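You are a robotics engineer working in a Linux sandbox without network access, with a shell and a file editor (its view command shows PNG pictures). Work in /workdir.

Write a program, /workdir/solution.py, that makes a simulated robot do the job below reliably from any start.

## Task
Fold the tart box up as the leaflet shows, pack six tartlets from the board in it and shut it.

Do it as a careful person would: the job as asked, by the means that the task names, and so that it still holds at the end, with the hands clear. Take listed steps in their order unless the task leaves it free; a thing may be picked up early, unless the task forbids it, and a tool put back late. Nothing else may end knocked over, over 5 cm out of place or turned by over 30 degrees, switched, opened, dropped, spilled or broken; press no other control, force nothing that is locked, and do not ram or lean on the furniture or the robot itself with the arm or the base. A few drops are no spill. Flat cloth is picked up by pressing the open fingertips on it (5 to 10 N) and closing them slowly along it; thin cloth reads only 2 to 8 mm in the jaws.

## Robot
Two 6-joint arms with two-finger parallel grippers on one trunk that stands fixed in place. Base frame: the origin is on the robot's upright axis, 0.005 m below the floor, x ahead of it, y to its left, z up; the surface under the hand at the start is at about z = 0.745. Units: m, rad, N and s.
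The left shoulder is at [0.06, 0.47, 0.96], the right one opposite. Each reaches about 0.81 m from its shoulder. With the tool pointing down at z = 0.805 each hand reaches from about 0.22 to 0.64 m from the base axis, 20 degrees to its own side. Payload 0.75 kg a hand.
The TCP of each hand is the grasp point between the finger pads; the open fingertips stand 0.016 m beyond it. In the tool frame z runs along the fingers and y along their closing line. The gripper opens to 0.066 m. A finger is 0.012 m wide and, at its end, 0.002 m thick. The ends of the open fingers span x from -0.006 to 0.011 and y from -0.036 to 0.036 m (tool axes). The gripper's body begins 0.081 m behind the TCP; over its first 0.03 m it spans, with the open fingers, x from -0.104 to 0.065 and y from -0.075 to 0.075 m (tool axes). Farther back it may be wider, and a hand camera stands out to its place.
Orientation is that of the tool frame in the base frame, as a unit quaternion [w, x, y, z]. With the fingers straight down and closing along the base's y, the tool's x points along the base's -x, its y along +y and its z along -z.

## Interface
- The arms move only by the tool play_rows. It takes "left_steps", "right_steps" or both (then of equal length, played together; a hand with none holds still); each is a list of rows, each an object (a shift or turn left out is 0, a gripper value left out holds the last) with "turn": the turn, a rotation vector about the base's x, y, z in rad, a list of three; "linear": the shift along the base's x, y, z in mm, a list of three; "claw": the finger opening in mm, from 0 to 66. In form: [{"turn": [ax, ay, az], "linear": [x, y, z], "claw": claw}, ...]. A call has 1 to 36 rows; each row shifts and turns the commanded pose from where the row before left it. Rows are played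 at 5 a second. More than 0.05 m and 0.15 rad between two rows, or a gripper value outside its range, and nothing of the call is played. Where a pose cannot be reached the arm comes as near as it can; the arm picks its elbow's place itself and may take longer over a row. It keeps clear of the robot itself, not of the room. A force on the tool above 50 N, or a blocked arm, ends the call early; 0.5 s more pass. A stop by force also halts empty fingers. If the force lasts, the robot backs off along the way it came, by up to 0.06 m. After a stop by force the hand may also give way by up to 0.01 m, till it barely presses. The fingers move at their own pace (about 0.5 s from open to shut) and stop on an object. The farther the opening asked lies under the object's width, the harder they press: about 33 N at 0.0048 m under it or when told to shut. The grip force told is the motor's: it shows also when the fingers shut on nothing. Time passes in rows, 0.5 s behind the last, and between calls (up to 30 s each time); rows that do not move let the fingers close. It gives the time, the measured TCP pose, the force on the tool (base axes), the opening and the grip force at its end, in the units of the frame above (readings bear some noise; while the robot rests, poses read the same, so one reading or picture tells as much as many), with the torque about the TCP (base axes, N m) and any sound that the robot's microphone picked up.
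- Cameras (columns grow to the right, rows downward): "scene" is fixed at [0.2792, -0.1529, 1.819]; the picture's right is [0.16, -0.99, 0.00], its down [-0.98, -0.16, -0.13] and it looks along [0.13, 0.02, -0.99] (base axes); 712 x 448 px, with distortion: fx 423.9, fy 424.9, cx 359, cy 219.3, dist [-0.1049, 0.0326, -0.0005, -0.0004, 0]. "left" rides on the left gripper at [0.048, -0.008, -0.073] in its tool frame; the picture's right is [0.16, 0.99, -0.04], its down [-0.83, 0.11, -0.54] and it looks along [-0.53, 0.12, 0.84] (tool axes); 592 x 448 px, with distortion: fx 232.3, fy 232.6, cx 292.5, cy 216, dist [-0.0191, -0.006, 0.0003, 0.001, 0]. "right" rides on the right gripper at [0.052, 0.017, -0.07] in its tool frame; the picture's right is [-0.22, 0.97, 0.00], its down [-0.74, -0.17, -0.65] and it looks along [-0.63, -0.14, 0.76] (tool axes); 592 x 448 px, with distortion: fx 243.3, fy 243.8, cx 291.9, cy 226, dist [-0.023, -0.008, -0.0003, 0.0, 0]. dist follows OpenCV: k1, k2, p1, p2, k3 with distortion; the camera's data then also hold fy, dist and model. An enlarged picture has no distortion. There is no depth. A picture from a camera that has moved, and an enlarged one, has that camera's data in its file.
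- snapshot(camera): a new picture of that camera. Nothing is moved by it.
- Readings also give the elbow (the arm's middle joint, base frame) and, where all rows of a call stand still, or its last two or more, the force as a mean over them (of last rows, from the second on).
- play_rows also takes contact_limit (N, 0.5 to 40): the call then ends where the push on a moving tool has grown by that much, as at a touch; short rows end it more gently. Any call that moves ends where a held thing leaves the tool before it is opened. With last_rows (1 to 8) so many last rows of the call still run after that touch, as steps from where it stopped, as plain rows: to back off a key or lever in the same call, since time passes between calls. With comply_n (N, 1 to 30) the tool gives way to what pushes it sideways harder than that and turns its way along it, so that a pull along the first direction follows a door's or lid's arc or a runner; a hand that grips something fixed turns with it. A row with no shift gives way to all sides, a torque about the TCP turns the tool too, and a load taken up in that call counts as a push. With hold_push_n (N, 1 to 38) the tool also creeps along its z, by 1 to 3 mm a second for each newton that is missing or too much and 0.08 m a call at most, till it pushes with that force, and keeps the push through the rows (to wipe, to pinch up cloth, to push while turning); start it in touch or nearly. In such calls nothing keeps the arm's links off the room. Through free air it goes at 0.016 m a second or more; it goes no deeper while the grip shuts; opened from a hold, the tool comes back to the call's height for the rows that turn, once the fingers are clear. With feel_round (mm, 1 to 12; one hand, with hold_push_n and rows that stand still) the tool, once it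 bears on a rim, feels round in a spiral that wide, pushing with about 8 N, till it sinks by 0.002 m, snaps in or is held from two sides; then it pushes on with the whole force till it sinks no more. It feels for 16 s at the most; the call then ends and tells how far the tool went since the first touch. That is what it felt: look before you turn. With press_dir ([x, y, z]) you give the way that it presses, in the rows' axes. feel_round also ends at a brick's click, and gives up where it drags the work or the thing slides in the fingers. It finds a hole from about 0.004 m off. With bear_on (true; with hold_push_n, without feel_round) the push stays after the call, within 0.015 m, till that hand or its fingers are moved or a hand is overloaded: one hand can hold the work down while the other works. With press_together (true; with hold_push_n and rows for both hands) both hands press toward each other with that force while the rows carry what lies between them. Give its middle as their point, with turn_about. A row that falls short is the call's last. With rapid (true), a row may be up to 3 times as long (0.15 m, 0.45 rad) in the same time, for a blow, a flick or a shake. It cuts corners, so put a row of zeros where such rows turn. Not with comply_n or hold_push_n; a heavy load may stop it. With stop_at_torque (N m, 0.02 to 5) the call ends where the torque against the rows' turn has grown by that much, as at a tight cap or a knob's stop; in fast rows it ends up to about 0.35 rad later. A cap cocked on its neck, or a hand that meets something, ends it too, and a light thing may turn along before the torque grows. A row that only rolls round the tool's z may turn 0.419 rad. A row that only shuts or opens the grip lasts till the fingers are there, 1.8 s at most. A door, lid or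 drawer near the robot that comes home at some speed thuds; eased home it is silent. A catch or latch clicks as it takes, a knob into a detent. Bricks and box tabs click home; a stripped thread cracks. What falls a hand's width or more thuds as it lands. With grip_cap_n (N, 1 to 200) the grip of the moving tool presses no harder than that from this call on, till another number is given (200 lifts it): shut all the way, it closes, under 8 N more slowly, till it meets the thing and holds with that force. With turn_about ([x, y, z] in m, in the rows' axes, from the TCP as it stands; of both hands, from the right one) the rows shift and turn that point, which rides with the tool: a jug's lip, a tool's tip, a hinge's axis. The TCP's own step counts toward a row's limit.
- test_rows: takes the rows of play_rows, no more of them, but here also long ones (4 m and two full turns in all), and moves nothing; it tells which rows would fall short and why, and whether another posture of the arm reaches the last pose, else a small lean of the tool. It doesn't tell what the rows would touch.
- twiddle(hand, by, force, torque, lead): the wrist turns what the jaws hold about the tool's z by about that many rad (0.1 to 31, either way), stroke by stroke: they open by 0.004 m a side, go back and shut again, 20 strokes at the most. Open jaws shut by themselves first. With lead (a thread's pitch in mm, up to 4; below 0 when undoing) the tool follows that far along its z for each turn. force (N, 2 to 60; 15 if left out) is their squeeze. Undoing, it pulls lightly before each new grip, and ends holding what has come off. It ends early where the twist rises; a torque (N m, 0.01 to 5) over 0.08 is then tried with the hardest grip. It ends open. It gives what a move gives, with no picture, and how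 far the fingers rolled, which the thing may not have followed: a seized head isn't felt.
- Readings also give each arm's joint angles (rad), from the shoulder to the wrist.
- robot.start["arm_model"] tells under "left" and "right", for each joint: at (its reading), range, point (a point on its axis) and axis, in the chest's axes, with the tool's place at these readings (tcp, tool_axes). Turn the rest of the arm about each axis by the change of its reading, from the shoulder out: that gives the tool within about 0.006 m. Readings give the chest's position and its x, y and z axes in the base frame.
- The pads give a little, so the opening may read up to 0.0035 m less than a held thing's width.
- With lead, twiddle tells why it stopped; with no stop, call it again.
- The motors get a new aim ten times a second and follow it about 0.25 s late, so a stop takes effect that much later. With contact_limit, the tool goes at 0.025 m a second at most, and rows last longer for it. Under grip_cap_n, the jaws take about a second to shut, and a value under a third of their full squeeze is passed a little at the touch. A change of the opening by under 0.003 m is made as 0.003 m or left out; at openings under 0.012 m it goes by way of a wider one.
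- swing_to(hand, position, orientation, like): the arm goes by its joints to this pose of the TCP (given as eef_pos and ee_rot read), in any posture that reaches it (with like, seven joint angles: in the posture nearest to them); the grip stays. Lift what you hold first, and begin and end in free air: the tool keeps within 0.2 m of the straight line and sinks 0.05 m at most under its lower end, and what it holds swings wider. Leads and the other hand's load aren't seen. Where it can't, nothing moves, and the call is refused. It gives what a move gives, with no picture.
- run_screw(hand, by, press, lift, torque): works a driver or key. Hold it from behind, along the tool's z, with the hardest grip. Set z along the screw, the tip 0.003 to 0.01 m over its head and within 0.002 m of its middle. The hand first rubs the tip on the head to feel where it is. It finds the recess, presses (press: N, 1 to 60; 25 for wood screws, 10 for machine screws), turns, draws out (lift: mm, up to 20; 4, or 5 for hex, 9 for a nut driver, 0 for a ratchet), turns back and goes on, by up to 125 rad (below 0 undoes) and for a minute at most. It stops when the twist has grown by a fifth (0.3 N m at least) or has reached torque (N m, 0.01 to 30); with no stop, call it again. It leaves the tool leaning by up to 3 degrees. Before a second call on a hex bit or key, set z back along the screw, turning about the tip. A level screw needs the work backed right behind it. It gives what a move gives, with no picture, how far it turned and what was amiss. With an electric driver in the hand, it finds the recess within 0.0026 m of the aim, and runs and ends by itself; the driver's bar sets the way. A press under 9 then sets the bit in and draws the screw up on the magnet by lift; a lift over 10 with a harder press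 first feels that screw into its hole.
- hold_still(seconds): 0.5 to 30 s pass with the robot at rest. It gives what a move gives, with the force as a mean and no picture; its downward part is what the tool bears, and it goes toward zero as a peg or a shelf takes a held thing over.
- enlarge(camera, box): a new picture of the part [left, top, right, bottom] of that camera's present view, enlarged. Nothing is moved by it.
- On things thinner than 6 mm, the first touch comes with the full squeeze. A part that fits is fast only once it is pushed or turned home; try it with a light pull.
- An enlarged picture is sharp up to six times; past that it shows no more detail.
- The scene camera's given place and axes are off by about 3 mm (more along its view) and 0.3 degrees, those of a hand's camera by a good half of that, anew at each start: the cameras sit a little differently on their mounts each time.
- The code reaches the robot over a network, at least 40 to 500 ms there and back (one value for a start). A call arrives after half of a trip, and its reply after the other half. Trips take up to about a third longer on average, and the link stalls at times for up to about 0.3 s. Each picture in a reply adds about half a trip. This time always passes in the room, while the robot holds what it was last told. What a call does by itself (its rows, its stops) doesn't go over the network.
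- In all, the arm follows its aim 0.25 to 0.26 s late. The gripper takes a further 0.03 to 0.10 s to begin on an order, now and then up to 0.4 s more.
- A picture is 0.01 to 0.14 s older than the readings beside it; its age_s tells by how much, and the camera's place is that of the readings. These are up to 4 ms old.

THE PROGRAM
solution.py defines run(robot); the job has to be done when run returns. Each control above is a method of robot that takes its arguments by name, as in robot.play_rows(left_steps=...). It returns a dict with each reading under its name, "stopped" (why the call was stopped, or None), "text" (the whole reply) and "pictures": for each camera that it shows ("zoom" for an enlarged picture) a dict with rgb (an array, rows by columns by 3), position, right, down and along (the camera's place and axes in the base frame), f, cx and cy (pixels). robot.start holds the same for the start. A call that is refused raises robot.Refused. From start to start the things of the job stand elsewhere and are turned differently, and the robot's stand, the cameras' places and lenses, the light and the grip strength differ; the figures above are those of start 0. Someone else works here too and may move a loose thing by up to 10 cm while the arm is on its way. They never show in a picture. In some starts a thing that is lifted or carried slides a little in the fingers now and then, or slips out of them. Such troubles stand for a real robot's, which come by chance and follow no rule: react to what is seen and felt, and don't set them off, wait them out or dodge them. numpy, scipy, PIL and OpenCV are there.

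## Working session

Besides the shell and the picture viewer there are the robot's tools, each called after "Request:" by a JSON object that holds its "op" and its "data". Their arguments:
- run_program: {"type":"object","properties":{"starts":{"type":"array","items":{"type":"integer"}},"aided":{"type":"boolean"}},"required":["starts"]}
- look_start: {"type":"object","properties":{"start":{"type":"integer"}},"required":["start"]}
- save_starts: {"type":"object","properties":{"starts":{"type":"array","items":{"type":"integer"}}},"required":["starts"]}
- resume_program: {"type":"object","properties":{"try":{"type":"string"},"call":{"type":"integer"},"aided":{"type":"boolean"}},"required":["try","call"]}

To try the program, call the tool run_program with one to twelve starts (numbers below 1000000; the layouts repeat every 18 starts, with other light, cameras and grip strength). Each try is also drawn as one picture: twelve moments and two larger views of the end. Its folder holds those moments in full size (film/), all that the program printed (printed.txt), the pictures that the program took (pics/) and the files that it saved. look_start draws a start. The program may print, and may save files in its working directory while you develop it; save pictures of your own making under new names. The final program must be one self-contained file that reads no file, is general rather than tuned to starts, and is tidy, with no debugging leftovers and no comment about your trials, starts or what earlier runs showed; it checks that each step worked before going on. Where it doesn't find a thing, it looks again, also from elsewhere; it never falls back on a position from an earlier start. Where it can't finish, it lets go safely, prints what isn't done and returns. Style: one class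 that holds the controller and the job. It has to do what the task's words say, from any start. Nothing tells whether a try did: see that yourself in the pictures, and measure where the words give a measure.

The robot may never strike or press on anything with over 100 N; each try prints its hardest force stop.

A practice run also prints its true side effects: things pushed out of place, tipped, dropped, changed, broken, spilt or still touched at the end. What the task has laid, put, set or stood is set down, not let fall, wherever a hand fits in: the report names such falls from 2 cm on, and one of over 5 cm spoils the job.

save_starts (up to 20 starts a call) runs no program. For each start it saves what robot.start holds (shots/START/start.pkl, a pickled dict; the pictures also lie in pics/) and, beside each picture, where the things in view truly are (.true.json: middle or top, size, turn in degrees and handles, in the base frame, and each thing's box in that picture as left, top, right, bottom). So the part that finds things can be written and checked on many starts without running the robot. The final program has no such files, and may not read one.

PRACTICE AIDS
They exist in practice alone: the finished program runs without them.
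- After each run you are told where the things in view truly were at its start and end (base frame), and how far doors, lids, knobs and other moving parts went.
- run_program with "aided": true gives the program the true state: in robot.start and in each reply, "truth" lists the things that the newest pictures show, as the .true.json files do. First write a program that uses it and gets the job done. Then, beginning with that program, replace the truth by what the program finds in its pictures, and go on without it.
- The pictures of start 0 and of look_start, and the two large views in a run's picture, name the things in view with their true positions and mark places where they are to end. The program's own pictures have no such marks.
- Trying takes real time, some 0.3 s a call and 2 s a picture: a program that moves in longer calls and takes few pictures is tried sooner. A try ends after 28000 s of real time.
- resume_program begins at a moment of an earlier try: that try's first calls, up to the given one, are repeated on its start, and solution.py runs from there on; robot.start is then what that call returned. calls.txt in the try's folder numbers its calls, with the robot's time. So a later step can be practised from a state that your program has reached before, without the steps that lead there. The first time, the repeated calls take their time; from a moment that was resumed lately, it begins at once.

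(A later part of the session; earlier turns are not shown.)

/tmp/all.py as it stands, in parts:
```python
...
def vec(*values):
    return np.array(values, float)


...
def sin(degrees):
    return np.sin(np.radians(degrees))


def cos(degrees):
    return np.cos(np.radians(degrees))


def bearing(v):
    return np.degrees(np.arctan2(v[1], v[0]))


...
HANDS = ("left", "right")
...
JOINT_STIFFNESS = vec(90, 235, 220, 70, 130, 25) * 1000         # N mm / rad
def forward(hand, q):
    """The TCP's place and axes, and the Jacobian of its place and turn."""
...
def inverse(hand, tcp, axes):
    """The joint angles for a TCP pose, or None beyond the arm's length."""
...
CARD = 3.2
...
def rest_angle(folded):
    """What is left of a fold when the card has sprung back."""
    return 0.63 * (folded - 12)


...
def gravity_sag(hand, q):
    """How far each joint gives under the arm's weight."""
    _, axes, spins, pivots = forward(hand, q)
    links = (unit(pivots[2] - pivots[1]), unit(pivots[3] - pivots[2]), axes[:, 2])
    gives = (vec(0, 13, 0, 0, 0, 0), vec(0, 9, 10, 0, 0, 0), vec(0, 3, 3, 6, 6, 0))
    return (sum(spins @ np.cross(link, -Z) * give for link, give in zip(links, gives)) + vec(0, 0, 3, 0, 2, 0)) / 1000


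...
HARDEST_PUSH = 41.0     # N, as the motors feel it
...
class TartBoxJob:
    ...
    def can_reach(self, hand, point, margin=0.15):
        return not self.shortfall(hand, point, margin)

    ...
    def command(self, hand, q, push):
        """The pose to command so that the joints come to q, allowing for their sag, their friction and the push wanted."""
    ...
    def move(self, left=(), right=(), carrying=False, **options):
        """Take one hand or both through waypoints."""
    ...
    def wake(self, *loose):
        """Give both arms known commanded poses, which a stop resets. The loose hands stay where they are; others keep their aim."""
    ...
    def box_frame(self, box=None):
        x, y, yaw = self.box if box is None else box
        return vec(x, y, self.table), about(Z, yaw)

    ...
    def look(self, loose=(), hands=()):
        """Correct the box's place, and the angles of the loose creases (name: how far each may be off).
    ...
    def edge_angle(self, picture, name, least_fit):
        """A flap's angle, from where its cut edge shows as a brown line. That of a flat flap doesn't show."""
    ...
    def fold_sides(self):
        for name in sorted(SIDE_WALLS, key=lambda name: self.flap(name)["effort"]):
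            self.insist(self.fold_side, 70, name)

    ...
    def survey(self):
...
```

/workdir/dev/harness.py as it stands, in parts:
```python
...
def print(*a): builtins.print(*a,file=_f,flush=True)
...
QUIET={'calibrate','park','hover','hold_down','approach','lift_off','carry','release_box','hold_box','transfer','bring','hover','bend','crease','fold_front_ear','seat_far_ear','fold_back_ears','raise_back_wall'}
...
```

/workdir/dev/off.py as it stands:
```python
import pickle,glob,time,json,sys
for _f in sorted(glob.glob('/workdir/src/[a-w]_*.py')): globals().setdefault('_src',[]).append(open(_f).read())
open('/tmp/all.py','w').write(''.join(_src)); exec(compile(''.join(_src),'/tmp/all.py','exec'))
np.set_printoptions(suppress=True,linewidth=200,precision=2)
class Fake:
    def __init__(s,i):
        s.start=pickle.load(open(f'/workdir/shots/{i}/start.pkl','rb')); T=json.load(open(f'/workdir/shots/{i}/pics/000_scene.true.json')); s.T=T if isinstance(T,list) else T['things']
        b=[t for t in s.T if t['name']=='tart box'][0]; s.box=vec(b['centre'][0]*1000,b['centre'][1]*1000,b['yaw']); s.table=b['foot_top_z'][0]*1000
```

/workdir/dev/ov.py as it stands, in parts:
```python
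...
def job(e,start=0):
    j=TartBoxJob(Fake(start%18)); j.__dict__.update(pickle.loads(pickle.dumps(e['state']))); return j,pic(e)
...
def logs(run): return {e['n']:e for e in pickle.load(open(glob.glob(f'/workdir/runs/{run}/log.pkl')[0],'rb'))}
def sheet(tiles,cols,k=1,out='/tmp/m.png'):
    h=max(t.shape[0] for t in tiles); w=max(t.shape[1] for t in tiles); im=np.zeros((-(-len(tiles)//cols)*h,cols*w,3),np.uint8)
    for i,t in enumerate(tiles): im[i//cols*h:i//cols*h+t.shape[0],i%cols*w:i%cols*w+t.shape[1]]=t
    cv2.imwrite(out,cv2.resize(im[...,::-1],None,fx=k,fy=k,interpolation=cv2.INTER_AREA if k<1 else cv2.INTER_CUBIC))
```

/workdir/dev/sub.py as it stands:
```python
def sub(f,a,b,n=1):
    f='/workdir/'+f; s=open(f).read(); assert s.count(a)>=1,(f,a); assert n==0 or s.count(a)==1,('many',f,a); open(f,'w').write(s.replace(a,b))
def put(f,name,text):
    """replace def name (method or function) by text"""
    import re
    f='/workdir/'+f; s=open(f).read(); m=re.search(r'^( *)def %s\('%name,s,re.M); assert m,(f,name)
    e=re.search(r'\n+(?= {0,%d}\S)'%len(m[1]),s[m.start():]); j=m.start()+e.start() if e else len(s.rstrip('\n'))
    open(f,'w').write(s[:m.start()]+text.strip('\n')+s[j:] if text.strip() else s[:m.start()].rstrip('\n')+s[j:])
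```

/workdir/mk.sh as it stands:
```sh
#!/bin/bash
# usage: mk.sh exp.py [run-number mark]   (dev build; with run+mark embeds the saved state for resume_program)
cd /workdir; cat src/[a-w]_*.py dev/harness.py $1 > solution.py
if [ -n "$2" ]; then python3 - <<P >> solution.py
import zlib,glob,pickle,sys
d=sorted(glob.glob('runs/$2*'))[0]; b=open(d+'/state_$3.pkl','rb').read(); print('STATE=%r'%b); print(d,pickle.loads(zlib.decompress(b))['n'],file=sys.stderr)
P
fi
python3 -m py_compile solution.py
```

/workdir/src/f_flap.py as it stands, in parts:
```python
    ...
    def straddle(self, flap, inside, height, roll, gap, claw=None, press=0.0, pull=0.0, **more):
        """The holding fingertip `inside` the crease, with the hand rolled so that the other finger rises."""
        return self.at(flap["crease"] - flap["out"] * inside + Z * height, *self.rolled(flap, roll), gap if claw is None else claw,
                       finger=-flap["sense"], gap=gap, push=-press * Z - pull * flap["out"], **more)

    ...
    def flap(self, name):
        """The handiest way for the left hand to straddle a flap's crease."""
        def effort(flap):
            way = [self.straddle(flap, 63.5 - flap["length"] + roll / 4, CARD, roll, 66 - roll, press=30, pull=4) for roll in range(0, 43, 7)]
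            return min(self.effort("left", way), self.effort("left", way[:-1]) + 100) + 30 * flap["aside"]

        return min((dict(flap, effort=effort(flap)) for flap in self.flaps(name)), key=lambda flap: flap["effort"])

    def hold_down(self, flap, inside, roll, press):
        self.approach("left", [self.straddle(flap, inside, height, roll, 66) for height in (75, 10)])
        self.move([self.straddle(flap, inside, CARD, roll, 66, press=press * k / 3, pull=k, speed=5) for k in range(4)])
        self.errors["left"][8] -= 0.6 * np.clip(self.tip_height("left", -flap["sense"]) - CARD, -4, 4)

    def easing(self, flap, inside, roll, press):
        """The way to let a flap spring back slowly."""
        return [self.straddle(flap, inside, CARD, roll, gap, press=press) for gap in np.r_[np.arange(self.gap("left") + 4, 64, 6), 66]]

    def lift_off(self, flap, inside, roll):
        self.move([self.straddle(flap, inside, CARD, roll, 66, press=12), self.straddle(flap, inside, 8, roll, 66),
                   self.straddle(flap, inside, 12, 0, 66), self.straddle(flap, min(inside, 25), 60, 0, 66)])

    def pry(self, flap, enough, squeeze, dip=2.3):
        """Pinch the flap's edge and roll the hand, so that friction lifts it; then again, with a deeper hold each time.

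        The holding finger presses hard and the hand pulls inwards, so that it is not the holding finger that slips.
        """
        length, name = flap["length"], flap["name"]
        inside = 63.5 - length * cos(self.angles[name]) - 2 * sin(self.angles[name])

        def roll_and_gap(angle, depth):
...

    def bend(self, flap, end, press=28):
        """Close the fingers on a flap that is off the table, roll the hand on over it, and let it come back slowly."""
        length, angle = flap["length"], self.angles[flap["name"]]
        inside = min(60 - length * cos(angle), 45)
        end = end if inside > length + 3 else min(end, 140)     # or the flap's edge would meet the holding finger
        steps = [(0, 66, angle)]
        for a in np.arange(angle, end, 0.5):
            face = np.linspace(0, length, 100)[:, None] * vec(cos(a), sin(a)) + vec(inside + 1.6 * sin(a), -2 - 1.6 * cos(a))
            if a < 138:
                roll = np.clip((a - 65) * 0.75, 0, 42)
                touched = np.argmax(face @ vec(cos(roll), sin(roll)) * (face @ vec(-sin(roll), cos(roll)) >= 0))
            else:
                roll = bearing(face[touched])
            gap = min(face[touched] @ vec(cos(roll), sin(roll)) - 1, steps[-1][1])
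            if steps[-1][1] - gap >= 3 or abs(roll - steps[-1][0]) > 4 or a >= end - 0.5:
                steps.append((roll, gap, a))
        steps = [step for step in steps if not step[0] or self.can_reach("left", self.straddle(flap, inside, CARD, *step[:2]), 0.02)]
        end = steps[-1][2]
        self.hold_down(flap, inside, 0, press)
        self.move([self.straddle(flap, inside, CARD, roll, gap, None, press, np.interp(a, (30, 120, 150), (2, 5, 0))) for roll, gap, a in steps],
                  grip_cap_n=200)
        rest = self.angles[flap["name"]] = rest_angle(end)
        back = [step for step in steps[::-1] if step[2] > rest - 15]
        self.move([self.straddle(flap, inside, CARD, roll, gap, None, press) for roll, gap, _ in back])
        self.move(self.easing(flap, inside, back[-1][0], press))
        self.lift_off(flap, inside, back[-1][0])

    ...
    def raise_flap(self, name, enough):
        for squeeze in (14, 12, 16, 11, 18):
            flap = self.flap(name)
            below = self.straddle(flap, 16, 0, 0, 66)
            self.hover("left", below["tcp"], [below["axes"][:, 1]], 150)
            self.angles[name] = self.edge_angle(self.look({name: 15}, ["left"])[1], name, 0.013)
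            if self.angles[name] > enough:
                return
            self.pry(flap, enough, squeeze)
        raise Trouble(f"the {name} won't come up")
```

```bash
cd /workdir && python3 - <<'P'
s=open('src/f_flap.py').read()
a=s.index('    def pry('); b=s.index('    def bend(')
s=s[:a]+'''    def prying(self, flap, inside, most):
        """Roll, gap and flap angle, step by step, as a hand that pinches the flap's edge rolls about its holding finger."""
        length, first, steps = flap["length"], self.angles[flap["name"]], []
        depth = max(length * sin(first) - 0.7, 0)
        for angle in np.arange(first, 115, 3):
            edge = vec(inside + length * cos(angle), length * sin(angle) - 2.7)
            gap = np.sqrt(max(edge @ edge - depth ** 2, 1))
            roll = bearing(edge) - bearing((gap, depth))
            if roll < most and (roll < 15 or self.can_reach("left", self.straddle(flap, inside, CARD, roll, gap), 0.02)):
                steps.append((roll, gap - 1, angle))
        return steps

    def lift_edge(self, flap, squeeze):
        """Lift a flat flap by the friction on its cut edge. Pressing hard and pulling inwards keeps the holding finger from slipping."""
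        def pinch(step, press=44, pull=14):
            return self.straddle(flap, inside, CARD, *step[:2], 48, press, pull)

        inside = 63.5 - flap["length"]
        steps = self.prying(flap, inside, 29)
        self.hold_down(flap, inside, steps[0][0], 14)
        self.move([pinch(steps[0], 14, 1)] * 8 + [pinch(steps[1], 14, 1), pinch(steps[1], 34, 8)], grip_cap_n=6)
        self.vigour["left"] = 1.0
        self.move([pinch(steps[1])] * 2 + [pinch(steps[2])], grip_cap_n=squeeze)
        self.vigour["left"] = np.clip((HARDEST_PUSH + 2) / np.linalg.norm(self.reading["left_contact_force"]), 0.9, 1.25)
        self.move([pinch(step) for step in steps[2:]])
        self.vigour["left"] = 1.0
        self.move(self.easing(flap, inside, steps[-1][0], 26))
        self.lift_off(flap, inside, steps[-1][0])

    def pry(self, flap, enough, press=30):
        """Pinch a flap that is off the table and roll it higher; then again, with a deeper hold each time."""
        name = flap["name"]
        inside = 63.5 - flap["length"] * cos(self.angles[name]) - 2 * sin(self.angles[name])
        self.hold_down(flap, inside, -2, press)
        for _ in range(4):
            (_, gap, _), *steps = self.prying(flap, inside, 41)
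            self.move([self.straddle(flap, inside, CARD, -1, gap, gap - 12, press, 6)] * 6, grip_cap_n=12)
            self.move([self.straddle(flap, inside, CARD, roll, gap, max(gap - 12, 0), press + 6, 8) for roll, gap, _ in steps])
            roll, gap, angle = steps[-1]
            held = self.reading["left_grip_force"] > 4
            self.move(self.easing(flap, inside, roll, press) + [self.straddle(flap, inside, CARD, 0, 66, press=press)] * held)
            if not held:
                break
            self.angles[name], roll = rest_angle(angle - 4), 0
            if self.angles[name] > enough + 3:
                break
        self.lift_off(flap, inside, roll)

'''+s[b:]
open('src/f_flap.py','w').write(s)
exec(open('dev/sub.py').read())
sub('src/f_flap.py','(14, 12, 16, 11, 18)','(13, 13, 11, 15, 12, 10, 14, 12)')
sub('src/f_flap.py','''            self.pry(flap, enough, squeeze)
''','''            if self.angles[name] > 7:
                self.pry(flap, enough)
            else:
                self.lift_edge(flap, squeeze)
''')
P
cat > dev/x4.py <<'E'
AIDED=False; QUIET|={'pry'}
def exp(g):
    g.wake(*HANDS); g.survey(); g.fold_sides()
E
./mk.sh dev/x4.py; ls runs/122_start211/pics | grep -E "^0?(27[0-9]|26[4-9])" | head; ls runs/122_start211/pics | wc -l; cat dev/ov.py | head -40
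```

```text
272_zoom.json
272_zoom.png
273_left.json
273_left.png
306
exec(open('/workdir/dev/off.py').read())
def pic(e):
    p=dict(e['pic']); p['rgb']=cv2.imdecode(e['png'],1); p['smooth']=cv2.GaussianBlur(p['rgb'].astype(np.float32),(0,0),.7); return p
def job(e,start=0):
    j=TartBoxJob(Fake(start%18)); j.__dict__.update(pickle.loads(pickle.dumps(e['state']))); return j,pic(e)
def draw(j,p,k=1):
    o=cv2.resize(p['rgb'],None,fx=k,fy=k,interpolation=cv2.INTER_CUBIC); eye,ax=j.seen_from_box(j.camera(p)); m=match_outline(p,eye,ax,j.angles,5)
    if m:
        P=project(p,(place_points(panel_frames(j.angles),m['panel'],m['flat'])-eye)@ax)
        for u,v in zip(P,m['pixel']): cv2.circle(o,tuple(np.round((v+.5)*k-.5).astype(int).tolist()),1,(0,0,255),-1); cv2.circle(o,tuple(np.round((u+.5)*k-.5).astype(int).tolist()),1,(255,0,0),-1)
    return o
def logs(run): return {e['n']:e for e in pickle.load(open(glob.glob(f'/workdir/runs/{run}/log.pkl')[0],'rb'))}
def sheet(tiles,cols,k=1,out='/tmp/m.png'):
    h=max(t.shape[0] for t in tiles); w=max(t.shape[1] for t in tiles); im=np.zeros((-(-len(tiles)//cols)*h,cols*w,3),np.uint8)
    for i,t in enumerate(tiles): im[i//cols*h:i//cols*h+t.shape[0],i%cols*w:i%cols*w+t.shape[1]]=t
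    cv2.imwrite(out,cv2.resize(im[...,::-1],None,fx=k,fy=k,interpolation=cv2.INTER_AREA if k<1 else cv2.INTER_CUBIC))
```

Request:
{"op": "run_program", "data": {"starts": [207,209,202], "aided": true}}

```text
start 207: the program ran to its end; ended at 640 s after 324 calls; force stops 0; side effects: none; picture: runs/132_start207/film.png
truly, at the start (base frame, m): tart box middle [0.326, 0.29, 0.748], turned 47.0 degrees; tartlet middle [0.468, -0.172, 0.77], turned -65.0 degrees; tart box inside top [0.325, 0.291, 0.75], turned 47.0 degrees; tartlet middle [0.392, -0.136, 0.77], turned -102.0 degrees; tartlet middle [0.35, 0.015, 0.77], turned 51.0 degrees; tartlet middle [0.444, 0.023, 0.77], turned 145.0 degrees; tartlet middle [0.36, -0.053, 0.77], turned -118.0 degrees; tartlet middle [0.455, -0.051, 0.77], turned -67.0 degrees; board middle [0.42, -0.068, 0.753], turned -177.0 degrees; tart box front wall middle [0.407, 0.214, 0.748], turned to -0.0 degrees (shut 90.0, open 0.0); tart box wall top middle [0.427, 0.196, 0.748], turned to -0.0 degrees (shut 90.0, open 0.0); tart box right front ear middle [0.49, 0.301, 0.748], turned to -0.0 degrees (shut 90.0, open 0.0); tart box right side middle [0.408, 0.378, 0.748], turned to 0.0 degrees (shut 90.0, open 0.0); tart box inner wall middle [0.446, 0.178, 0.748], turned to 0.0 degrees (shut 90.0, open 0.0); box leaflet middle [0.65, 0.335, 0.88], turned -64.0 degrees; tart box left front ear middle [0.327, 0.125, 0.748], turned to -0.0 degrees (shut 90.0, open 0.0)
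truly, at the end (base frame, m): tart box middle [0.322, 0.284, 0.748], turned 49.0 degrees; tartlet middle [0.468, -0.172, 0.77], turned -65.0 degrees; tart box inside top [0.32, 0.285, 0.75], turned 49.0 degrees; tartlet middle [0.392, -0.136, 0.77], turned -102.0 degrees; tartlet middle [0.35, 0.015, 0.77], turned 51.0 degrees; tartlet middle [0.444, 0.023, 0.77], turned 145.0 degrees; tartlet middle [0.36, -0.053, 0.77], turned -118.0 degrees; tartlet middle [0.455, -0.051, 0.77], turned -67.0 degrees; tart box right lid wing middle [0.229, 0.51, 0.748], turned to 0.0 degrees (shut 90.0, open 0.0); tart box right back ear middle [0.314, 0.442, 0.762], turned to -0.0 degrees (shut 90.0, open 0.0); tart box lid middle [0.159, 0.424, 0.748], turned to -0.0 degrees (shut 90.0, open 0.0); tart box back wall middle [0.238, 0.356, 0.748], turned to 0.0 degrees (shut 90.0, open 0.0); tart box right side middle [0.397, 0.371, 0.763], turned to 37.0 degrees (shut 90.0, open 0.0)
truly, parts that move: tart box front wall turns from 90 (shut) to 0 (open) degrees: -0 at the start, -0 to -0 on the way, 0 at the end; tart box wall top turns from 90 (shut) to 0 (open) degrees: -0 at the start, -0 to -0 on the way, -0 at the end; tart box right front ear turns from 90 (shut) to 0 (open) degrees: -0 at the start, -0 to -0 on the way, -0 at the end; tart box right side turns from 90 (shut) to 0 (open) degrees: 0 at the start, 0 to 67.7 on the way, 37 at the end; tart box inner wall turns from 90 (shut) to 0 (open) degrees: 0 at the start, 0 to 0 on the way, -0 at the end; tart box left front ear turns from 90 (shut) to 0 (open) degrees: -0 at the start, -0 to -0 on the way, -0 at the end; tart box right lid wing turns from 90 (shut) to 0 (open) degrees: 0 at the start, 0 to 0 on the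 way, 0 at the end; tart box right back ear turns from 90 (shut) to 0 (open) degrees: 0 at the start, 0 to 0 on the way, -0 at the end

start 209: the program ran to its end; ended at 427 s after 174 calls; force stops 0; side effects: none; picture: runs/132_start209/film.png
truly, at the start (base frame, m): tart box middle [0.281, 0.369, 0.748], turned 6.0 degrees; tartlet middle [0.422, 0.06, 0.77], turned 175.0 degrees; tart box inside top [0.281, 0.371, 0.75], turned 6.0 degrees; tartlet middle [0.357, 0.06, 0.77], turned -124.0 degrees; tartlet middle [0.434, -0.024, 0.77], turned -164.0 degrees; tartlet middle [0.526, -0.032, 0.77], turned 154.0 degrees; tartlet middle [0.492, 0.055, 0.77], turned -32.0 degrees; tartlet middle [0.365, -0.023, 0.77], turned -73.0 degrees; tart box front wall middle [0.292, 0.26, 0.748], turned to -0.0 degrees (shut 90.0, open 0.0); tart box wall top middle [0.295, 0.233, 0.748], turned to -0.0 degrees (shut 90.0, open 0.0); tart box inner wall middle [0.297, 0.207, 0.748], turned to 0.0 degrees (shut 90.0, open 0.0); tart box right front ear middle [0.411, 0.27, 0.748], turned to -0.0 degrees (shut 90.0, open 0.0); board middle [0.432, 0.008, 0.753], turned -88.0 degrees; tart box right side middle [0.4, 0.381, 0.748], turned to 0.0 degrees (shut 90.0, open 0.0); tart box left front ear middle [0.173, 0.246, 0.748], turned to -0.0 degrees (shut 90.0, open 0.0); tart box left side middle [0.161, 0.357, 0.748], turned to 0.0 degrees (shut 90.0, open 0.0)
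truly, at the end (base frame, m): tart box middle [0.391, 0.303, 0.748], turned 10.0 degrees; tartlet middle [0.422, 0.06, 0.77], turned 175.0 degrees; tart box inside top [0.391, 0.305, 0.75], turned 10.0 degrees; tartlet middle [0.357, 0.06, 0.77], turned -124.0 degrees; tartlet middle [0.434, -0.024, 0.77], turned -164.0 degrees; tartlet middle [0.526, -0.032, 0.77], turned 154.0 degrees; tartlet middle [0.492, 0.055, 0.77], turned -32.0 degrees; tartlet middle [0.365, -0.023, 0.77], turned -73.0 degrees; tart box left side middle [0.29, 0.284, 0.771], turned to 74.1 degrees (shut 90.0, open 0.0); tart box left front ear middle [0.31, 0.174, 0.771], turned to -1.1 degrees (shut 90.0, open 0.0); tart box left back ear middle [0.269, 0.392, 0.771], turned to -1.1 degrees (shut 90.0, open 0.0); tart box left lid wing middle [0.243, 0.498, 0.748], turned to 0.1 degrees (shut 90.0, open 0.0); tart box front wall middle [0.411, 0.195, 0.748], turned to 0.2 degrees (shut 90.0, open 0.0); tart box wall top middle [0.416, 0.168, 0.749], turned to -0.0 degrees (shut 90.0, open 0.0); tart box back wall middle [0.371, 0.412, 0.748], turned to -0.0 degrees (shut 90.0, open 0.0); tart box inner wall middle [0.421, 0.142, 0.749], turned to 0.0 degrees (shut 90.0, open 0.0)
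truly, parts that move: tart box front wall turns from 90 (shut) to 0 (open) degrees: -0 at the start, -0 to 0.2 on the way, 0.2 at the end; tart box wall top turns from 90 (shut) to 0 (open) degrees: -0 at the start, -0 to -0 on the way, -0 at the end; tart box inner wall turns from 90 (shut) to 0 (open) degrees: 0 at the start, 0 to 0 on the way, 0 at the end; tart box right front ear turns from 90 (shut) to 0 (open) degrees: -0 at the start, -1.1 to -0 on the way, -1.1 at the end; tart box right side turns from 90 (shut) to 0 (open) degrees: 0 at the start, 0 to 111.8 on the way, 73.2 at the end; tart box left front ear turns from 90 (shut) to 0 (open) degrees: -0 at the start, -1.1 to 0.1 on the way, -1.1 at the end; tart box left side turns from 90 (shut) to 0 (open) degrees: 0 at the start, 0 to 112.5 on the way, 74.1 at the end; tart box left back ear turns from 90 (shut) to 0 (open) degrees: 0 at the start, -1.1 to 0.2 on the way, -1.1 at the end

start 202: the program ran to its end; ended at 461 s after 178 calls; force stops 0; side effects: none; picture: runs/132_start202/film.png
truly, at the start (base frame, m): tart box middle [0.302, 0.248, 0.744], turned 10.0 degrees; tartlet middle [0.395, -0.201, 0.765], turned 38.0 degrees; tart box inside top [0.302, 0.25, 0.745], turned 10.0 degrees; tartlet middle [0.413, -0.115, 0.765], turned 165.0 degrees; tartlet middle [0.329, -0.15, 0.765], turned 87.0 degrees; tartlet middle [0.358, 0.02, 0.765], turned -49.0 degrees; tartlet middle [0.442, -0.004, 0.765], turned 171.0 degrees; tartlet middle [0.354, -0.091, 0.765], turned 77.0 degrees; board middle [0.384, -0.094, 0.748], turned -12.0 degrees; tart box front wall middle [0.322, 0.14, 0.744], turned to -0.0 degrees (shut 90.0, open 0.0); tart box wall top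 middle [0.327, 0.113, 0.744], turned to -0.0 degrees (shut 90.0, open 0.0); tart box inner wall middle [0.331, 0.087, 0.744], turned to 0.0 degrees (shut 90.0, open 0.0); tart box left front ear middle [0.204, 0.116, 0.744], turned to -0.0 degrees (shut 90.0, open 0.0); tart box right front ear middle [0.44, 0.159, 0.744], turned to -0.0 degrees (shut 90.0, open 0.0); tart box left side middle [0.184, 0.226, 0.744], turned to 0.0 degrees (shut 90.0, open 0.0); tart box right side middle [0.42, 0.27, 0.744], turned to 0.0 degrees (shut 90.0, open 0.0)
truly, at the end (base frame, m): tart box middle [0.4, 0.277, 0.744], turned 4.0 degrees; tartlet middle [0.395, -0.201, 0.765], turned 38.0 degrees; tart box inside top [0.4, 0.279, 0.745], turned 4.0 degrees; tartlet middle [0.413, -0.115, 0.765], turned 165.0 degrees; tartlet middle [0.329, -0.15, 0.765], turned 87.0 degrees; tartlet middle [0.358, 0.02, 0.765], turned -49.0 degrees; tartlet middle [0.442, -0.004, 0.765], turned 171.0 degrees; tartlet middle [0.354, -0.091, 0.765], turned 77.0 degrees; tart box left lid wing middle [0.275, 0.487, 0.744], turned to 0.1 degrees (shut 90.0, open 0.0); tart box lid flap middle [0.378, 0.592, 0.744], turned to 0.0 degrees (shut 90.0, open 0.0); tart box lid middle [0.385, 0.492, 0.744], turned to 0.0 degrees (shut 90.0, open 0.0); tart box left back ear middle [0.289, 0.379, 0.766], turned to -1.1 degrees (shut 90.0, open 0.0); tart box back wall middle [0.392, 0.387, 0.744], turned to -0.0 degrees (shut 90.0, open 0.0); tart box right lid wing middle [0.494, 0.503, 0.744], turned to 0.1 degrees (shut 90.0, open 0.0); board middle [0.384, -0.094, 0.748], turned -12.0 degrees; tart box right back ear middle [0.496, 0.394, 0.766], turned to -1.1 degrees (shut 90.0, open 0.0)
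truly, parts that move: tart box front wall turns from 90 (shut) to 0 (open) degrees: -0 at the start, -0 to 0.3 on the way, 0 at the end; tart box wall top turns from 90 (shut) to 0 (open) degrees: -0 at the start, -0 to -0 on the way, 0 at the end; tart box inner wall turns from 90 (shut) to 0 (open) degrees: 0 at the start, 0 to 0 on the way, -0 at the end; tart box left front ear turns from 90 (shut) to 0 (open) degrees: -0 at the start, -1 to 0.3 on the way, -1 at the end; tart box right front ear turns from 90 (shut) to 0 (open) degrees: -0 at the start, -1 to -0 on the way, -1 at the end; tart box left side turns from 90 (shut) to 0 (open) degrees: 0 at the start, 0 to 109.7 on the way, 73.7 at the end; tart box right side turns from 90 (shut) to 0 (open) degrees: 0 at the start, 0 to 116.6 on the way, 73.2 at the end; tart box lid flap turns from 90 (shut) to 0 (open) degrees: 0 at the start, 0 to 0 on the way, 0 at the end
```

```bash
cd /workdir && for d in runs/132*; do echo "# $d"; grep -E "lift_edge|Trouble|!!|^edge" $d/out.txt | sed 's/ L([^)]*)([^)]*)//; s/ [0-9]*\/[0-9][0-9][0-9]//' | cut -c1-70 | cut -d' ' -f2- | sed 's/lift_edge: //' | tr '\n' ';' | cut -c1-1500; echo; done
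```

```text
# runs/132_start202
rs 33.0 0.004;F(11 -2 33) g61.6/7 box=(-2 -0 1) rs=3;F(17 -4 40) g61.2/12 box=(-4 -1 1) rs=5;F(11 -4 42) g57.8/11 box=(-5 -1 1) rs=38;F(-3 2 16) g65.0/0 box=(-7 -0 1) rs=14;rs -5.0 0.009;F(11 -4 27) g48.6/2 box=(-8 -1 0) rs=19;F(15 -4 41) g48.3/1 box=(-10 -0 0) rs=21;F(12 -3 39) g46.4/0 rs=50;F(-3 3 21) g65.0/0 box=(-12 0 0) rs=21;rs 21.0 0.02; !! ['stopped in row 21 (left hand): the held thing left the tool; th; !! ['stopped (left hand): the held thing left the tool; the commande;rs 49.0 0.109;rs 23.0 0.018;rs 70.0 0.179;ls 38.0 0.003;F(-11 3 32) g61.6/7 ls=3;F(-9 3 26) g60.8/14 box=(5 -1 1) ls=5;F(-7 -1 29) g48.6/0 box=(6 -1 1) ls=0;F(6 -4 16) g65.4/0 ;ls 81.0 0.003;F(-10 3 31) g60.4/6 box=(3 -1 0) ls=3;F(-9 1 25) g59.7/11 box=(5 -2 1) ls=5;F(-8 -0 29) g49.0/0 box=(7 -2 1) ls=0;F(7 -5 15) g65.4/0 ;ls 82.0 0.003;F(-10 4 32) g61.2/4 ls=3;F(-11 3 29) g60.8/9 box=(3 -0 0) ls=5;F(-7 -0 28) g46.0/0 box=(6 -1 0) ls=0;F(5 -3 17) g65.4/0 box=(5 -0 0);ls 82.0 0.003;F(-9 3 29) g60.4/6 ls=3;F(-8 2 27) g57.8/16 box=(6 -1 1) ls=5;F(-9 -0 30) g48.6/0 box=(7 -1 1) ls=7;F(6 -3 16) g65.0/0 box=(7 -0 1);ls 34.0 0.003;F(-11 3 29) g61.9/7 ls=10;F(-8 3 26) g61.6/10 box=(4 -1 1) ls=12;F(-12 2 34) g57.4/10 box=(7 -1 -0) ls=45 rs=73;F(7 -4 15) g65.0/0 box=(6 -1 1) ls=18;ls 25.0 0.005;F(-10 4 30) g58.1/4 ls=21;F(-10 2 29) g57.8/8 box=(3 -0 0) ls=24;F(-10 1 32) g52.1/9 box=(5 -0 0) ls=58;F(6 -4 18) g65.0/0 ls=26;ls 27.0 0.014;ls 57.0 0.115;ls 72.0 0.106;

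# runs/132_start207
rs 63.0 0.003;F(13 -9 24) g58.7/5 rs=3;F(18 -11 32) g58.6/12 rs=5;F(11 -5 28) g48.6/0 rs=7;F(1 1 15) g64.3/0 ;rs 35.0 0.002;F(14 -8 25) g56.6/4 rs=10;F(18 -10 36) g56.3/12 rs=12;F(13 -5 25) g51.4/8 rs=43;F(4 0 13) g64.1/0 rs=17;rs 101.0 0.002;F(10 -7 29) g53.0/7 rs=25;F(16 -8 39) g51.8/10 rs=29;F(14 -5 26) g53.8/8 rs=38;F(3 -2 14) g64.2/0 rs=23;rs 73.0 0.002;F(9 -6 32) g52.0/4 rs=27;F(14 -9 40) g47.5/0 rs=38;F(9 -6 26) g46.1/0 rs=63;F(4 -0 16) g64.3/0 rs=29;rs 34.0 0.004;F(8 -5 23) g47.8/0 rs=36;F(14 -9 35) g46.6/0 rs=40;F(10 -3 30) g45.8/0 rs=64;F(2 -1 14) g64.6/0 rs=31;rs 36.0 0.004;F(9 -6 27) g47.8/0 rs=38;F(14 -9 37) g46.6/0 rs=42;F(9 -2 30) g45.8/0 rs=66;F(2 -1 13) g64.6/0 rs=33;rs 36.0 0.005;F(6 -4 34) g48.5/0 rs=38;F(13 -9 39) g47.5/0 rs=41;F(9 -4 28) g46.7/0 rs=66;F(4 -0 13) g64.4/0 rs=34;rs 37.0 0.006;F(9 -6 25) g47.6/0 rs=37;F(14 -8 38) g46.6/0 rs=40;F(10 -2 28) g45.8/0 rs=65;F(1 1 15) g64.6/0 rs=34;folding the right side: the right side won't come up;rs 125.0 0.003;rs 42.0 0.004;rs 37.0 0.006;F(11 -7 26) g48.7/0 rs=35;F(15 -8 40) g47.8/0 rs=38;F(10 -5 24) g47.5/0 rs=61;F(2 1 18) g64.4/0 rs=35;rs 38.0 0.007;F(9 -6 26) g47.8/0 rs=40;F(14 -9 37) g46.6/0 rs=44;F(8 -3 32) g45.8/0 rs=68;F(2 1 19) g64.3/0 rs=36;rs 37.0 0.008;F(7 -5 30) g47.5/0 rs=39;F(14 -8 41) g46.3/0 rs=43;F(9 -5 28) g45.8/0 rs=67;F(0 1 16) g64.3/0 rs=36;rs 38.0 0.008;F(8 -5 34) g48.0/0 rs=39;F(12 -6 44) g47.0/0 rs=42;F(7 0 29) g46.6/0 rs=66;F(2 1 18) g64.2/0 rs=36;rs 37.0 0.008;F(9 -9 26) g48.0/0 rs=39

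# runs/132_start209
rs 92.0 0.002;F(15 -2 29) g60.3/6 box=(-2 1 0) rs=2;F(20 -4 40) g60.0/12 box=(-3 1 0) rs=4;F(11 -5 39) g57.1/12 box=(-4 0 0) rs=37;F(-4 3 16) g65.0/0 box=(-5 0 0) rs=13;rs 7.0 0.004;F(13 -2 27) g56.8/7 box=(-4 1 -0) rs=15;F(17 -4 44) g55.4/13 box=(-7 2 -0) rs=17;F(10 -2 33) g51.6/10 box=(-8 2 -0) rs=48;F(-4 2 18) g65.0/0 rs=21;rs 5.0 0.01;F(13 -1 26) g56.0/5 rs=24;F(16 -5 40) g48.7/3 box=(-2 0 -0) rs=39;F(13 -3 34) g45.2/0 rs=68;F(-4 0 19) g65.3/0 box=(-3 0 -0) rs=32;rs 29.0 0.023;rs 55.0 0.083;rs 73.0 0.124;ls 45.0 0.002;F(-9 3 29) g59.4/7 ls=3;F(-12 3 29) g59.2/12 ls=6;F(-10 1 28) g45.5/0 ;F(3 -3 15) g64.4/0 ;ls 32.0 0.002;F(-11 6 32) g59.7/6 ls=9;F(-12 6 32) g59.2/13 ls=12;F(-15 6 36) g55.7/13 ls=44;F(3 -0 16) g64.7/0 ls=18;ls 24.0 0.003;F(-10 4 29) g56.8/7 ls=21;F(-11 4 28) g56.8/9 ls=23;F(-13 3 30) g51.6/8 ls=57;F(3 -2 15) g65.0/0 ls=25;ls 27.0 0.008;F(-4 -1 27) g48.1/4 ls=36;F(-8 1 24) g47.8/2 ls=39;F(-12 0 28) g47.3/0 ls=62;F(3 -4 16) g64.4/0 ls=29;ls 29.0 0.014;ls 54.0 0.067;ls 74.0 0.143;
```

```bash
cd /workdir && python3 - <<'P'
exec(open('dev/sub.py').read())
f='src/f_flap.py'
sub(f,'press=44, pull=14','press=53, pull=18')
sub(f,'pinch(steps[1], 34, 8)','pinch(steps[1], 30, 4)')
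sub(f,'np.clip((HARDEST_PUSH + 2) / np.linalg.norm(self.reading["left_contact_force"]), 0.9, 1.25)','min(1 + (HARDEST_PUSH + 3 - np.linalg.norm(self.reading["left_contact_force"])) / 50, 1.2)')
sub(f,'''        self.vigour["left"] = 1.0
        self.move(self.easing(flap, inside, steps[-1][0], 26))''','''        self.vigour["left"] = 1.0
        if self.reading["left_grip_force"] > 4:
            self.angles[flap["name"]] = rest_angle(steps[-1][2])
        self.move(self.easing(flap, inside, steps[-1][0], 26))''')
sub(f,'CARD, -1, gap, gap - 12','CARD, -2, gap, gap - 12')
sub(f,'''            self.angles[name] = self.edge_angle(self.look({name: 15}, ["left"])[1], name, 0.013)
''','''            self.angles[name] = self.edge_angle(self.look({name: 15}, ["left"])[1], name, 0.013) or np.clip(self.angles[name], 0, enough)
''')
sub(f,'self.angles[name] > 7:','self.angles[name] > 11:')
P
cat > dev/x4.py <<'E'
AIDED=False; QUIET|={'pry'}
def exp(g):
    g.wake(*HANDS); g.survey(); g.fold_sides()
E
./mk.sh dev/x4.py; python3 - <<'P'
exec(open('/workdir/dev/ov.py').read())
L=logs('122_start211'); T=[]
for n in (267,277):
    j,p=job(L[n]); o=p['rgb']; T.append(cv2.resize(o,None,fx=450/o.shape[1],fy=450/o.shape[1]))
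sheet(T,2)
P
```

```text
(no output)
```

View /tmp/m.png

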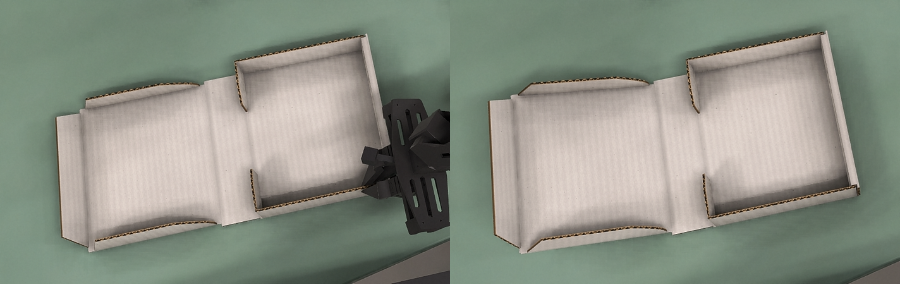

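Request:
{"op": "run_program", "data": {"starts": [207,202], "aided": true}}

```text
start 207: the program ran to its end; ended at 400 s after 166 calls; force stops 0; side effects: none; picture: runs/133_start207/film.png
truly, at the start (base frame, m): tart box middle [0.326, 0.29, 0.748], turned 47.0 degrees; tartlet middle [0.468, -0.172, 0.77], turned -65.0 degrees; tart box inside top [0.325, 0.291, 0.75], turned 47.0 degrees; tartlet middle [0.392, -0.136, 0.77], turned -102.0 degrees; tartlet middle [0.35, 0.015, 0.77], turned 51.0 degrees; tartlet middle [0.444, 0.023, 0.77], turned 145.0 degrees; tartlet middle [0.36, -0.053, 0.77], turned -118.0 degrees; tartlet middle [0.455, -0.051, 0.77], turned -67.0 degrees; board middle [0.42, -0.068, 0.753], turned -177.0 degrees; tart box front wall middle [0.407, 0.214, 0.748], turned to -0.0 degrees (shut 90.0, open 0.0); tart box wall top middle [0.427, 0.196, 0.748], turned to -0.0 degrees (shut 90.0, open 0.0); tart box right front ear middle [0.49, 0.301, 0.748], turned to -0.0 degrees (shut 90.0, open 0.0); tart box right side middle [0.408, 0.378, 0.748], turned to 0.0 degrees (shut 90.0, open 0.0); tart box inner wall middle [0.446, 0.178, 0.748], turned to 0.0 degrees (shut 90.0, open 0.0); box leaflet middle [0.65, 0.335, 0.88], turned -64.0 degrees; tart box left front ear middle [0.327, 0.125, 0.748], turned to -0.0 degrees (shut 90.0, open 0.0)
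truly, at the end (base frame, m): tart box middle [0.389, 0.281, 0.748], turned 17.0 degrees; tartlet middle [0.468, -0.172, 0.77], turned -65.0 degrees; tart box inside top [0.389, 0.283, 0.75], turned 17.0 degrees; tartlet middle [0.392, -0.136, 0.77], turned -102.0 degrees; tartlet middle [0.35, 0.015, 0.77], turned 51.0 degrees; tartlet middle [0.444, 0.023, 0.77], turned 145.0 degrees; tartlet middle [0.36, -0.053, 0.77], turned -118.0 degrees; tartlet middle [0.455, -0.051, 0.77], turned -67.0 degrees; tart box lid flap middle [0.298, 0.584, 0.748], turned to 0.0 degrees (shut 90.0, open 0.0); tart box lid middle [0.327, 0.487, 0.748], turned to 0.0 degrees (shut 90.0, open 0.0); tart box left lid wing middle [0.221, 0.459, 0.748], turned to 0.1 degrees (shut 90.0, open 0.0); tart box right lid wing middle [0.432, 0.522, 0.748], turned to 0.1 degrees (shut 90.0, open 0.0); tart box left back ear middle [0.256, 0.355, 0.77], turned to -8.7 degrees (shut 90.0, open 0.0); tart box back wall middle [0.357, 0.387, 0.748], turned to -0.0 degrees (shut 90.0, open 0.0); tart box right back ear middle [0.458, 0.417, 0.771], turned to -3.8 degrees (shut 90.0, open 0.0)
truly, parts that move: tart box front wall turns from 90 (shut) to 0 (open) degrees: -0 at the start, -0 to 0.1 on the way, 0 at the end; tart box wall top turns from 90 (shut) to 0 (open) degrees: -0 at the start, -0 to -0 on the way, -0 at the end; tart box right front ear turns from 90 (shut) to 0 (open) degrees: -0 at the start, -3.5 to -0 on the way, -3.5 at the end; tart box right side turns from 90 (shut) to 0 (open) degrees: 0 at the start, 0 to 116.6 on the way, 74.4 at the end; tart box inner wall turns from 90 (shut) to 0 (open) degrees: 0 at the start, 0 to 0 on the way, 0 at the end; tart box left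 front ear turns from 90 (shut) to 0 (open) degrees: -0 at the start, -8.5 to 0.1 on the way, -8.5 at the end; tart box right lid wing turns from 90 (shut) to 0 (open) degrees: 0 at the start, 0 to 0.1 on the way, 0.1 at the end; tart box right back ear turns from 90 (shut) to 0 (open) degrees: 0 at the start, -3.8 to 0 on the way, -3.8 at the end

start 202: the program ran to its end; ended at 393 s after 144 calls; force stops 0; side effects: none; picture: runs/133_start202/film.png
truly, at the start (base frame, m): tart box middle [0.302, 0.248, 0.744], turned 10.0 degrees; tartlet middle [0.395, -0.201, 0.765], turned 38.0 degrees; tart box inside top [0.302, 0.25, 0.745], turned 10.0 degrees; tartlet middle [0.413, -0.115, 0.765], turned 165.0 degrees; tartlet middle [0.329, -0.15, 0.765], turned 87.0 degrees; tartlet middle [0.358, 0.02, 0.765], turned -49.0 degrees; tartlet middle [0.442, -0.004, 0.765], turned 171.0 degrees; tartlet middle [0.354, -0.091, 0.765], turned 77.0 degrees; board middle [0.384, -0.094, 0.748], turned -12.0 degrees; tart box front wall middle [0.322, 0.14, 0.744], turned to -0.0 degrees (shut 90.0, open 0.0); tart box wall top middle [0.327, 0.113, 0.744], turned to -0.0 degrees (shut 90.0, open 0.0); tart box inner wall middle [0.331, 0.087, 0.744], turned to 0.0 degrees (shut 90.0, open 0.0); tart box left front ear middle [0.204, 0.116, 0.744], turned to -0.0 degrees (shut 90.0, open 0.0); tart box right front ear middle [0.44, 0.159, 0.744], turned to -0.0 degrees (shut 90.0, open 0.0); tart box left side middle [0.184, 0.226, 0.744], turned to 0.0 degrees (shut 90.0, open 0.0); tart box right side middle [0.42, 0.27, 0.744], turned to 0.0 degrees (shut 90.0, open 0.0)
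truly, at the end (base frame, m): tart box middle [0.402, 0.28, 0.744], turned 4.0 degrees; tartlet middle [0.395, -0.201, 0.765], turned 38.0 degrees; tart box inside top [0.402, 0.282, 0.745], turned 4.0 degrees; tartlet middle [0.413, -0.115, 0.765], turned 165.0 degrees; tartlet middle [0.329, -0.15, 0.765], turned 87.0 degrees; tartlet middle [0.358, 0.02, 0.765], turned -49.0 degrees; tartlet middle [0.442, -0.004, 0.765], turned 171.0 degrees; tartlet middle [0.354, -0.091, 0.765], turned 77.0 degrees; tart box left lid wing middle [0.275, 0.489, 0.744], turned to 0.1 degrees (shut 90.0, open 0.0); tart box lid flap middle [0.378, 0.595, 0.744], turned to 0.0 degrees (shut 90.0, open 0.0); tart box lid middle [0.385, 0.495, 0.744], turned to 0.0 degrees (shut 90.0, open 0.0); tart box left back ear middle [0.29, 0.381, 0.766], turned to -1.1 degrees (shut 90.0, open 0.0); tart box back wall middle [0.393, 0.39, 0.744], turned to -0.0 degrees (shut 90.0, open 0.0); tart box right lid wing middle [0.495, 0.506, 0.744], turned to 0.1 degrees (shut 90.0, open 0.0); board middle [0.384, -0.094, 0.748], turned -12.0 degrees; tart box right back ear middle [0.497, 0.397, 0.766], turned to -1.1 degrees (shut 90.0, open 0.0)
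truly, parts that move: tart box front wall turns from 90 (shut) to 0 (open) degrees: -0 at the start, -0 to 0.1 on the way, 0 at the end; tart box wall top turns from 90 (shut) to 0 (open) degrees: -0 at the start, -0 to -0 on the way, -0 at the end; tart box inner wall turns from 90 (shut) to 0 (open) degrees: 0 at the start, 0 to 0 on the way, 0 at the end; tart box left front ear turns from 90 (shut) to 0 (open) degrees: -0 at the start, -1.1 to 0.2 on the way, -1.1 at the end; tart box right front ear turns from 90 (shut) to 0 (open) degrees: -0 at the start, -1 to -0 on the way, -1 at the end; tart box left side turns from 90 (shut) to 0 (open) degrees: 0 at the start, 0 to 112.5 on the way, 74 at the end; tart box right side turns from 90 (shut) to 0 (open) degrees: 0 at the start, 0 to 112.4 on the way, 72.8 at the end; tart box lid flap turns from 90 (shut) to 0 (open) degrees: 0 at the start, 0 to 0 on the way, 0 at the end
```

```bash
cd /workdir && cat > pr.sh <<'E'
for d in runs/$1*; do echo "# $d"; grep -E "lift_edge|Trouble|!!|^edge|look" $d/out.txt | grep -v "left the tool" | sed 's/ L([^)]*)([^)]*)//; s/ [0-9][0-9][0-9]\/[0-9]*//; s/^edge [a-z]* /x e/; s/look ([^)]*)//' | cut -c1-70 | cut -d' ' -f2- | grep -v "g6[45].*/0\|/[4567] " | sed 's/lift_edge: //' | tr '\n' ';' | cut -c1-1500; echo; done
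E
chmod +x pr.sh; ./pr.sh 133
```

```text
# runs/133_start202
  ; rs~0 ;e33.0 0.003;F(18 -5 45) g61.2/11 box=(-5 1 1) rs=5;F(7 -1 42) g57.8/12 box=(-6 -0 1) rs=39; rs~15 box=0;e-5.0 0.008; rs~55 rs=52;e52.0 0.113;  ; rs~69 rfe=-1 rs=74 rbe=-1;e24.0 0.017;e70.0 0.183;  ;  ; ls~-3 ;e33.0 0.003;F(-8 3 24) g58.5/12 box=(4 -1 0) ls=5 rs=73;F(-7 0 27) g46.4/0 box=(7 -1 0) ls=0; ls~-3 box=0;e31.0 0.003;F(-9 3 25) g60.0/11 box=(4 -1 1) ls=5;F(-7 0 27) g47.9/0 box=(6 -1 1) ls=3; ls~0 box=0;e80.0 0.003;F(-11 3 26) g59.7/9 box=(6 -2 0) ls=8;F(-11 2 34) g56.6/9 box=(9 -2 0) ls=40; ls~14 box=0;e79.0 0.003; ls~57 ls=55;e55.0 0.117;  ; ls~71 lfe=-1 ls=74 lbe=-1;e72.0 0.104;

# runs/133_start207
  ; rs~-0 ;e63.0 0.003;F(19 -10 32) g58.1/12 rs=5;F(12 -5 28) g47.8/0 rs=11; rs~10 ;e82.0 0.002;F(18 -9 38) g60.2/10 rs=16;F(14 -2 32) g52.6/10 rs=48; rs~21 ;e94.0 0.002; rs~53 rs=50;e50.0 0.04;  ; rs~78 rfe=-4 rs=75 rbe=-4;e74.0 0.15;  ; ls~0 ;e78.0 0.003;F(-11 6 33) g61.0/12 ls=6;F(-8 1 28) g45.7/0 ls=0; ls~-1 ;e31.0 0.003;F(-5 2 33) g62.0/8 ls=3;F(-12 2 29) g61.8/12 ls=6;F(-9 0 30) g49.0/0 ls=0; ls~-0 ;e32.0 0.003;F(-12 7 34) g58.4/9 ls=6;F(-10 3 30) g45.6/0 ls=0; ls~-1 ;e37.0 0.003;F(-12 5 34) g60.1/16 ls=6;F(-9 -1 27) g45.0/0 ls=0; ls~1 ;e68.0 0.003;F(-12 5 36) g59.8/12 ls=6;F(-9 1 30) g46.6/0 ls=0; ls~0 ;e90.0 0.003;F(-12 6 35) g60.7/9 ls=6;F(-14 6 37) g57.2/9 ls=39; ls~16 ;e66.0 0.003; ls~50 ls=47;e49.0 0.062; ls~74 rs=74 lfe=-8 lbe=-9 ls=76;e75.0 0.24;
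```

```bash
cd /workdir && python3 - <<'P'
exec(open('/workdir/dev/ov.py').read())
np.set_printoptions(suppress=True,precision=1,linewidth=200)
run='133_start202'; L=logs(run); S=pickle.load(open(f'runs/{run}/servo.pkl','rb'))
k=0
for n,tag,h,qw,qm,hd,lead,push,F in S:
    if tag=='lift_edge':
        k+=1
        if k not in (1,2,3,5,6,7,13,14,15): continue
        j,_=job(L[max(k for k in L if k<=n)]); o,B=j.box_frame(); j.heading[h]=hd; j.lead[h]=lead; j.vigour[h]=1
        tcp,_,sp,pv=forward(h,qw); J=np.c_[np.cross(sp,tcp-pv),sp]
        ld=(lead*(1+np.outer((1,-1),hd))).mean(0); fr=np.linalg.solve(J,ld*JOINT_STIFFNESS)[:3]
        qc=inverse(h,*j.command(h,qw,push)); pred=-np.linalg.solve(J,(qc+gravity_sag(h,qw)-qm)*JOINT_STIFFNESS)[:3]
        print(n,'hd',hd,'off',(qm-qw)*1000,'fr',-fr@B,'pred',pred@B,'F',F@B)
P
```

```text
47 hd [-1. -1.  1.  1. -1. -1.] off [-1.2  0.8 -2.2 -0.2  6.6 -3.7] fr [11.5 -8.3 -7.1] pred [ 18.7 -11.6  24.5] F [10.  -4.8 24.6]
48 hd [-1. -1.  1.  1. -1. -1.] off [ -2.5   0.6   0.6 -16.2  18.2   4.6] fr [11.3 -8.4 -7.2] pred [ 29.3 -11.9  40.3] F [17.7 -5.3 44.7]
49 hd [-1. -1.  1.  1.  1. -1.] off [-11.9  -4.3   8.4 -10.7   7.   -5.7] fr [ 9.3 -9.5 -7.7] pred [16.1 -8.1 43.1] F [ 7.3 -0.7 41.6]
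95 hd [ 1.  1. -1. -1.  1.  1.] off [-4.4  1.9 -4.8  4.6  9.3 -4.7] fr [-9.8  7.1  6.6] pred [-9.8  0.9 39.1] F [-8.2  3.5 31.2]
96 hd [ 1.  1. -1. -1.  1.  1.] off [ 2.4  5.5 -9.6  6.4 -2.3 -5.1] fr [-10.    7.    6.5] pred [-12.5   0.5  31.5] F [-8.1  2.5 24.2]
97 hd [ 1.  1. -1. -1.  1.  1.] off [  2.5   9.5 -16.6  11.7 -20.9  -8.3] fr [-11.7   6.2   5.7] pred [-9.5 -1.6 23.4] F [-7.3  0.3 26.9]
116 hd [ 1.  1. -1. -1.  1.  1.] off [ 1.9  4.8 -8.5  2.6  2.5  2.9] fr [-11.3   5.5   6.5] pred [-7.5 -0.5 33.9] F [-6.9  3.4 32.5]
117 hd [ 1.  1. -1. -1.  1.  1.] off [  6.2   8.2 -15.2   8.6  -1.3   2.1] fr [-11.3   5.4   6.5] pred [-7.8 -3.7 29.5] F [-10.5   3.1  26. ]
118 hd [ 1.  1. -1. -1.  1.  1.] off [  6.6   2.7 -11.9   1.4 -14.1   6.3] fr [-12.4   5.1   5.8] pred [-14.7   1.7  29.2] F [-11.    1.8  33.7]
```

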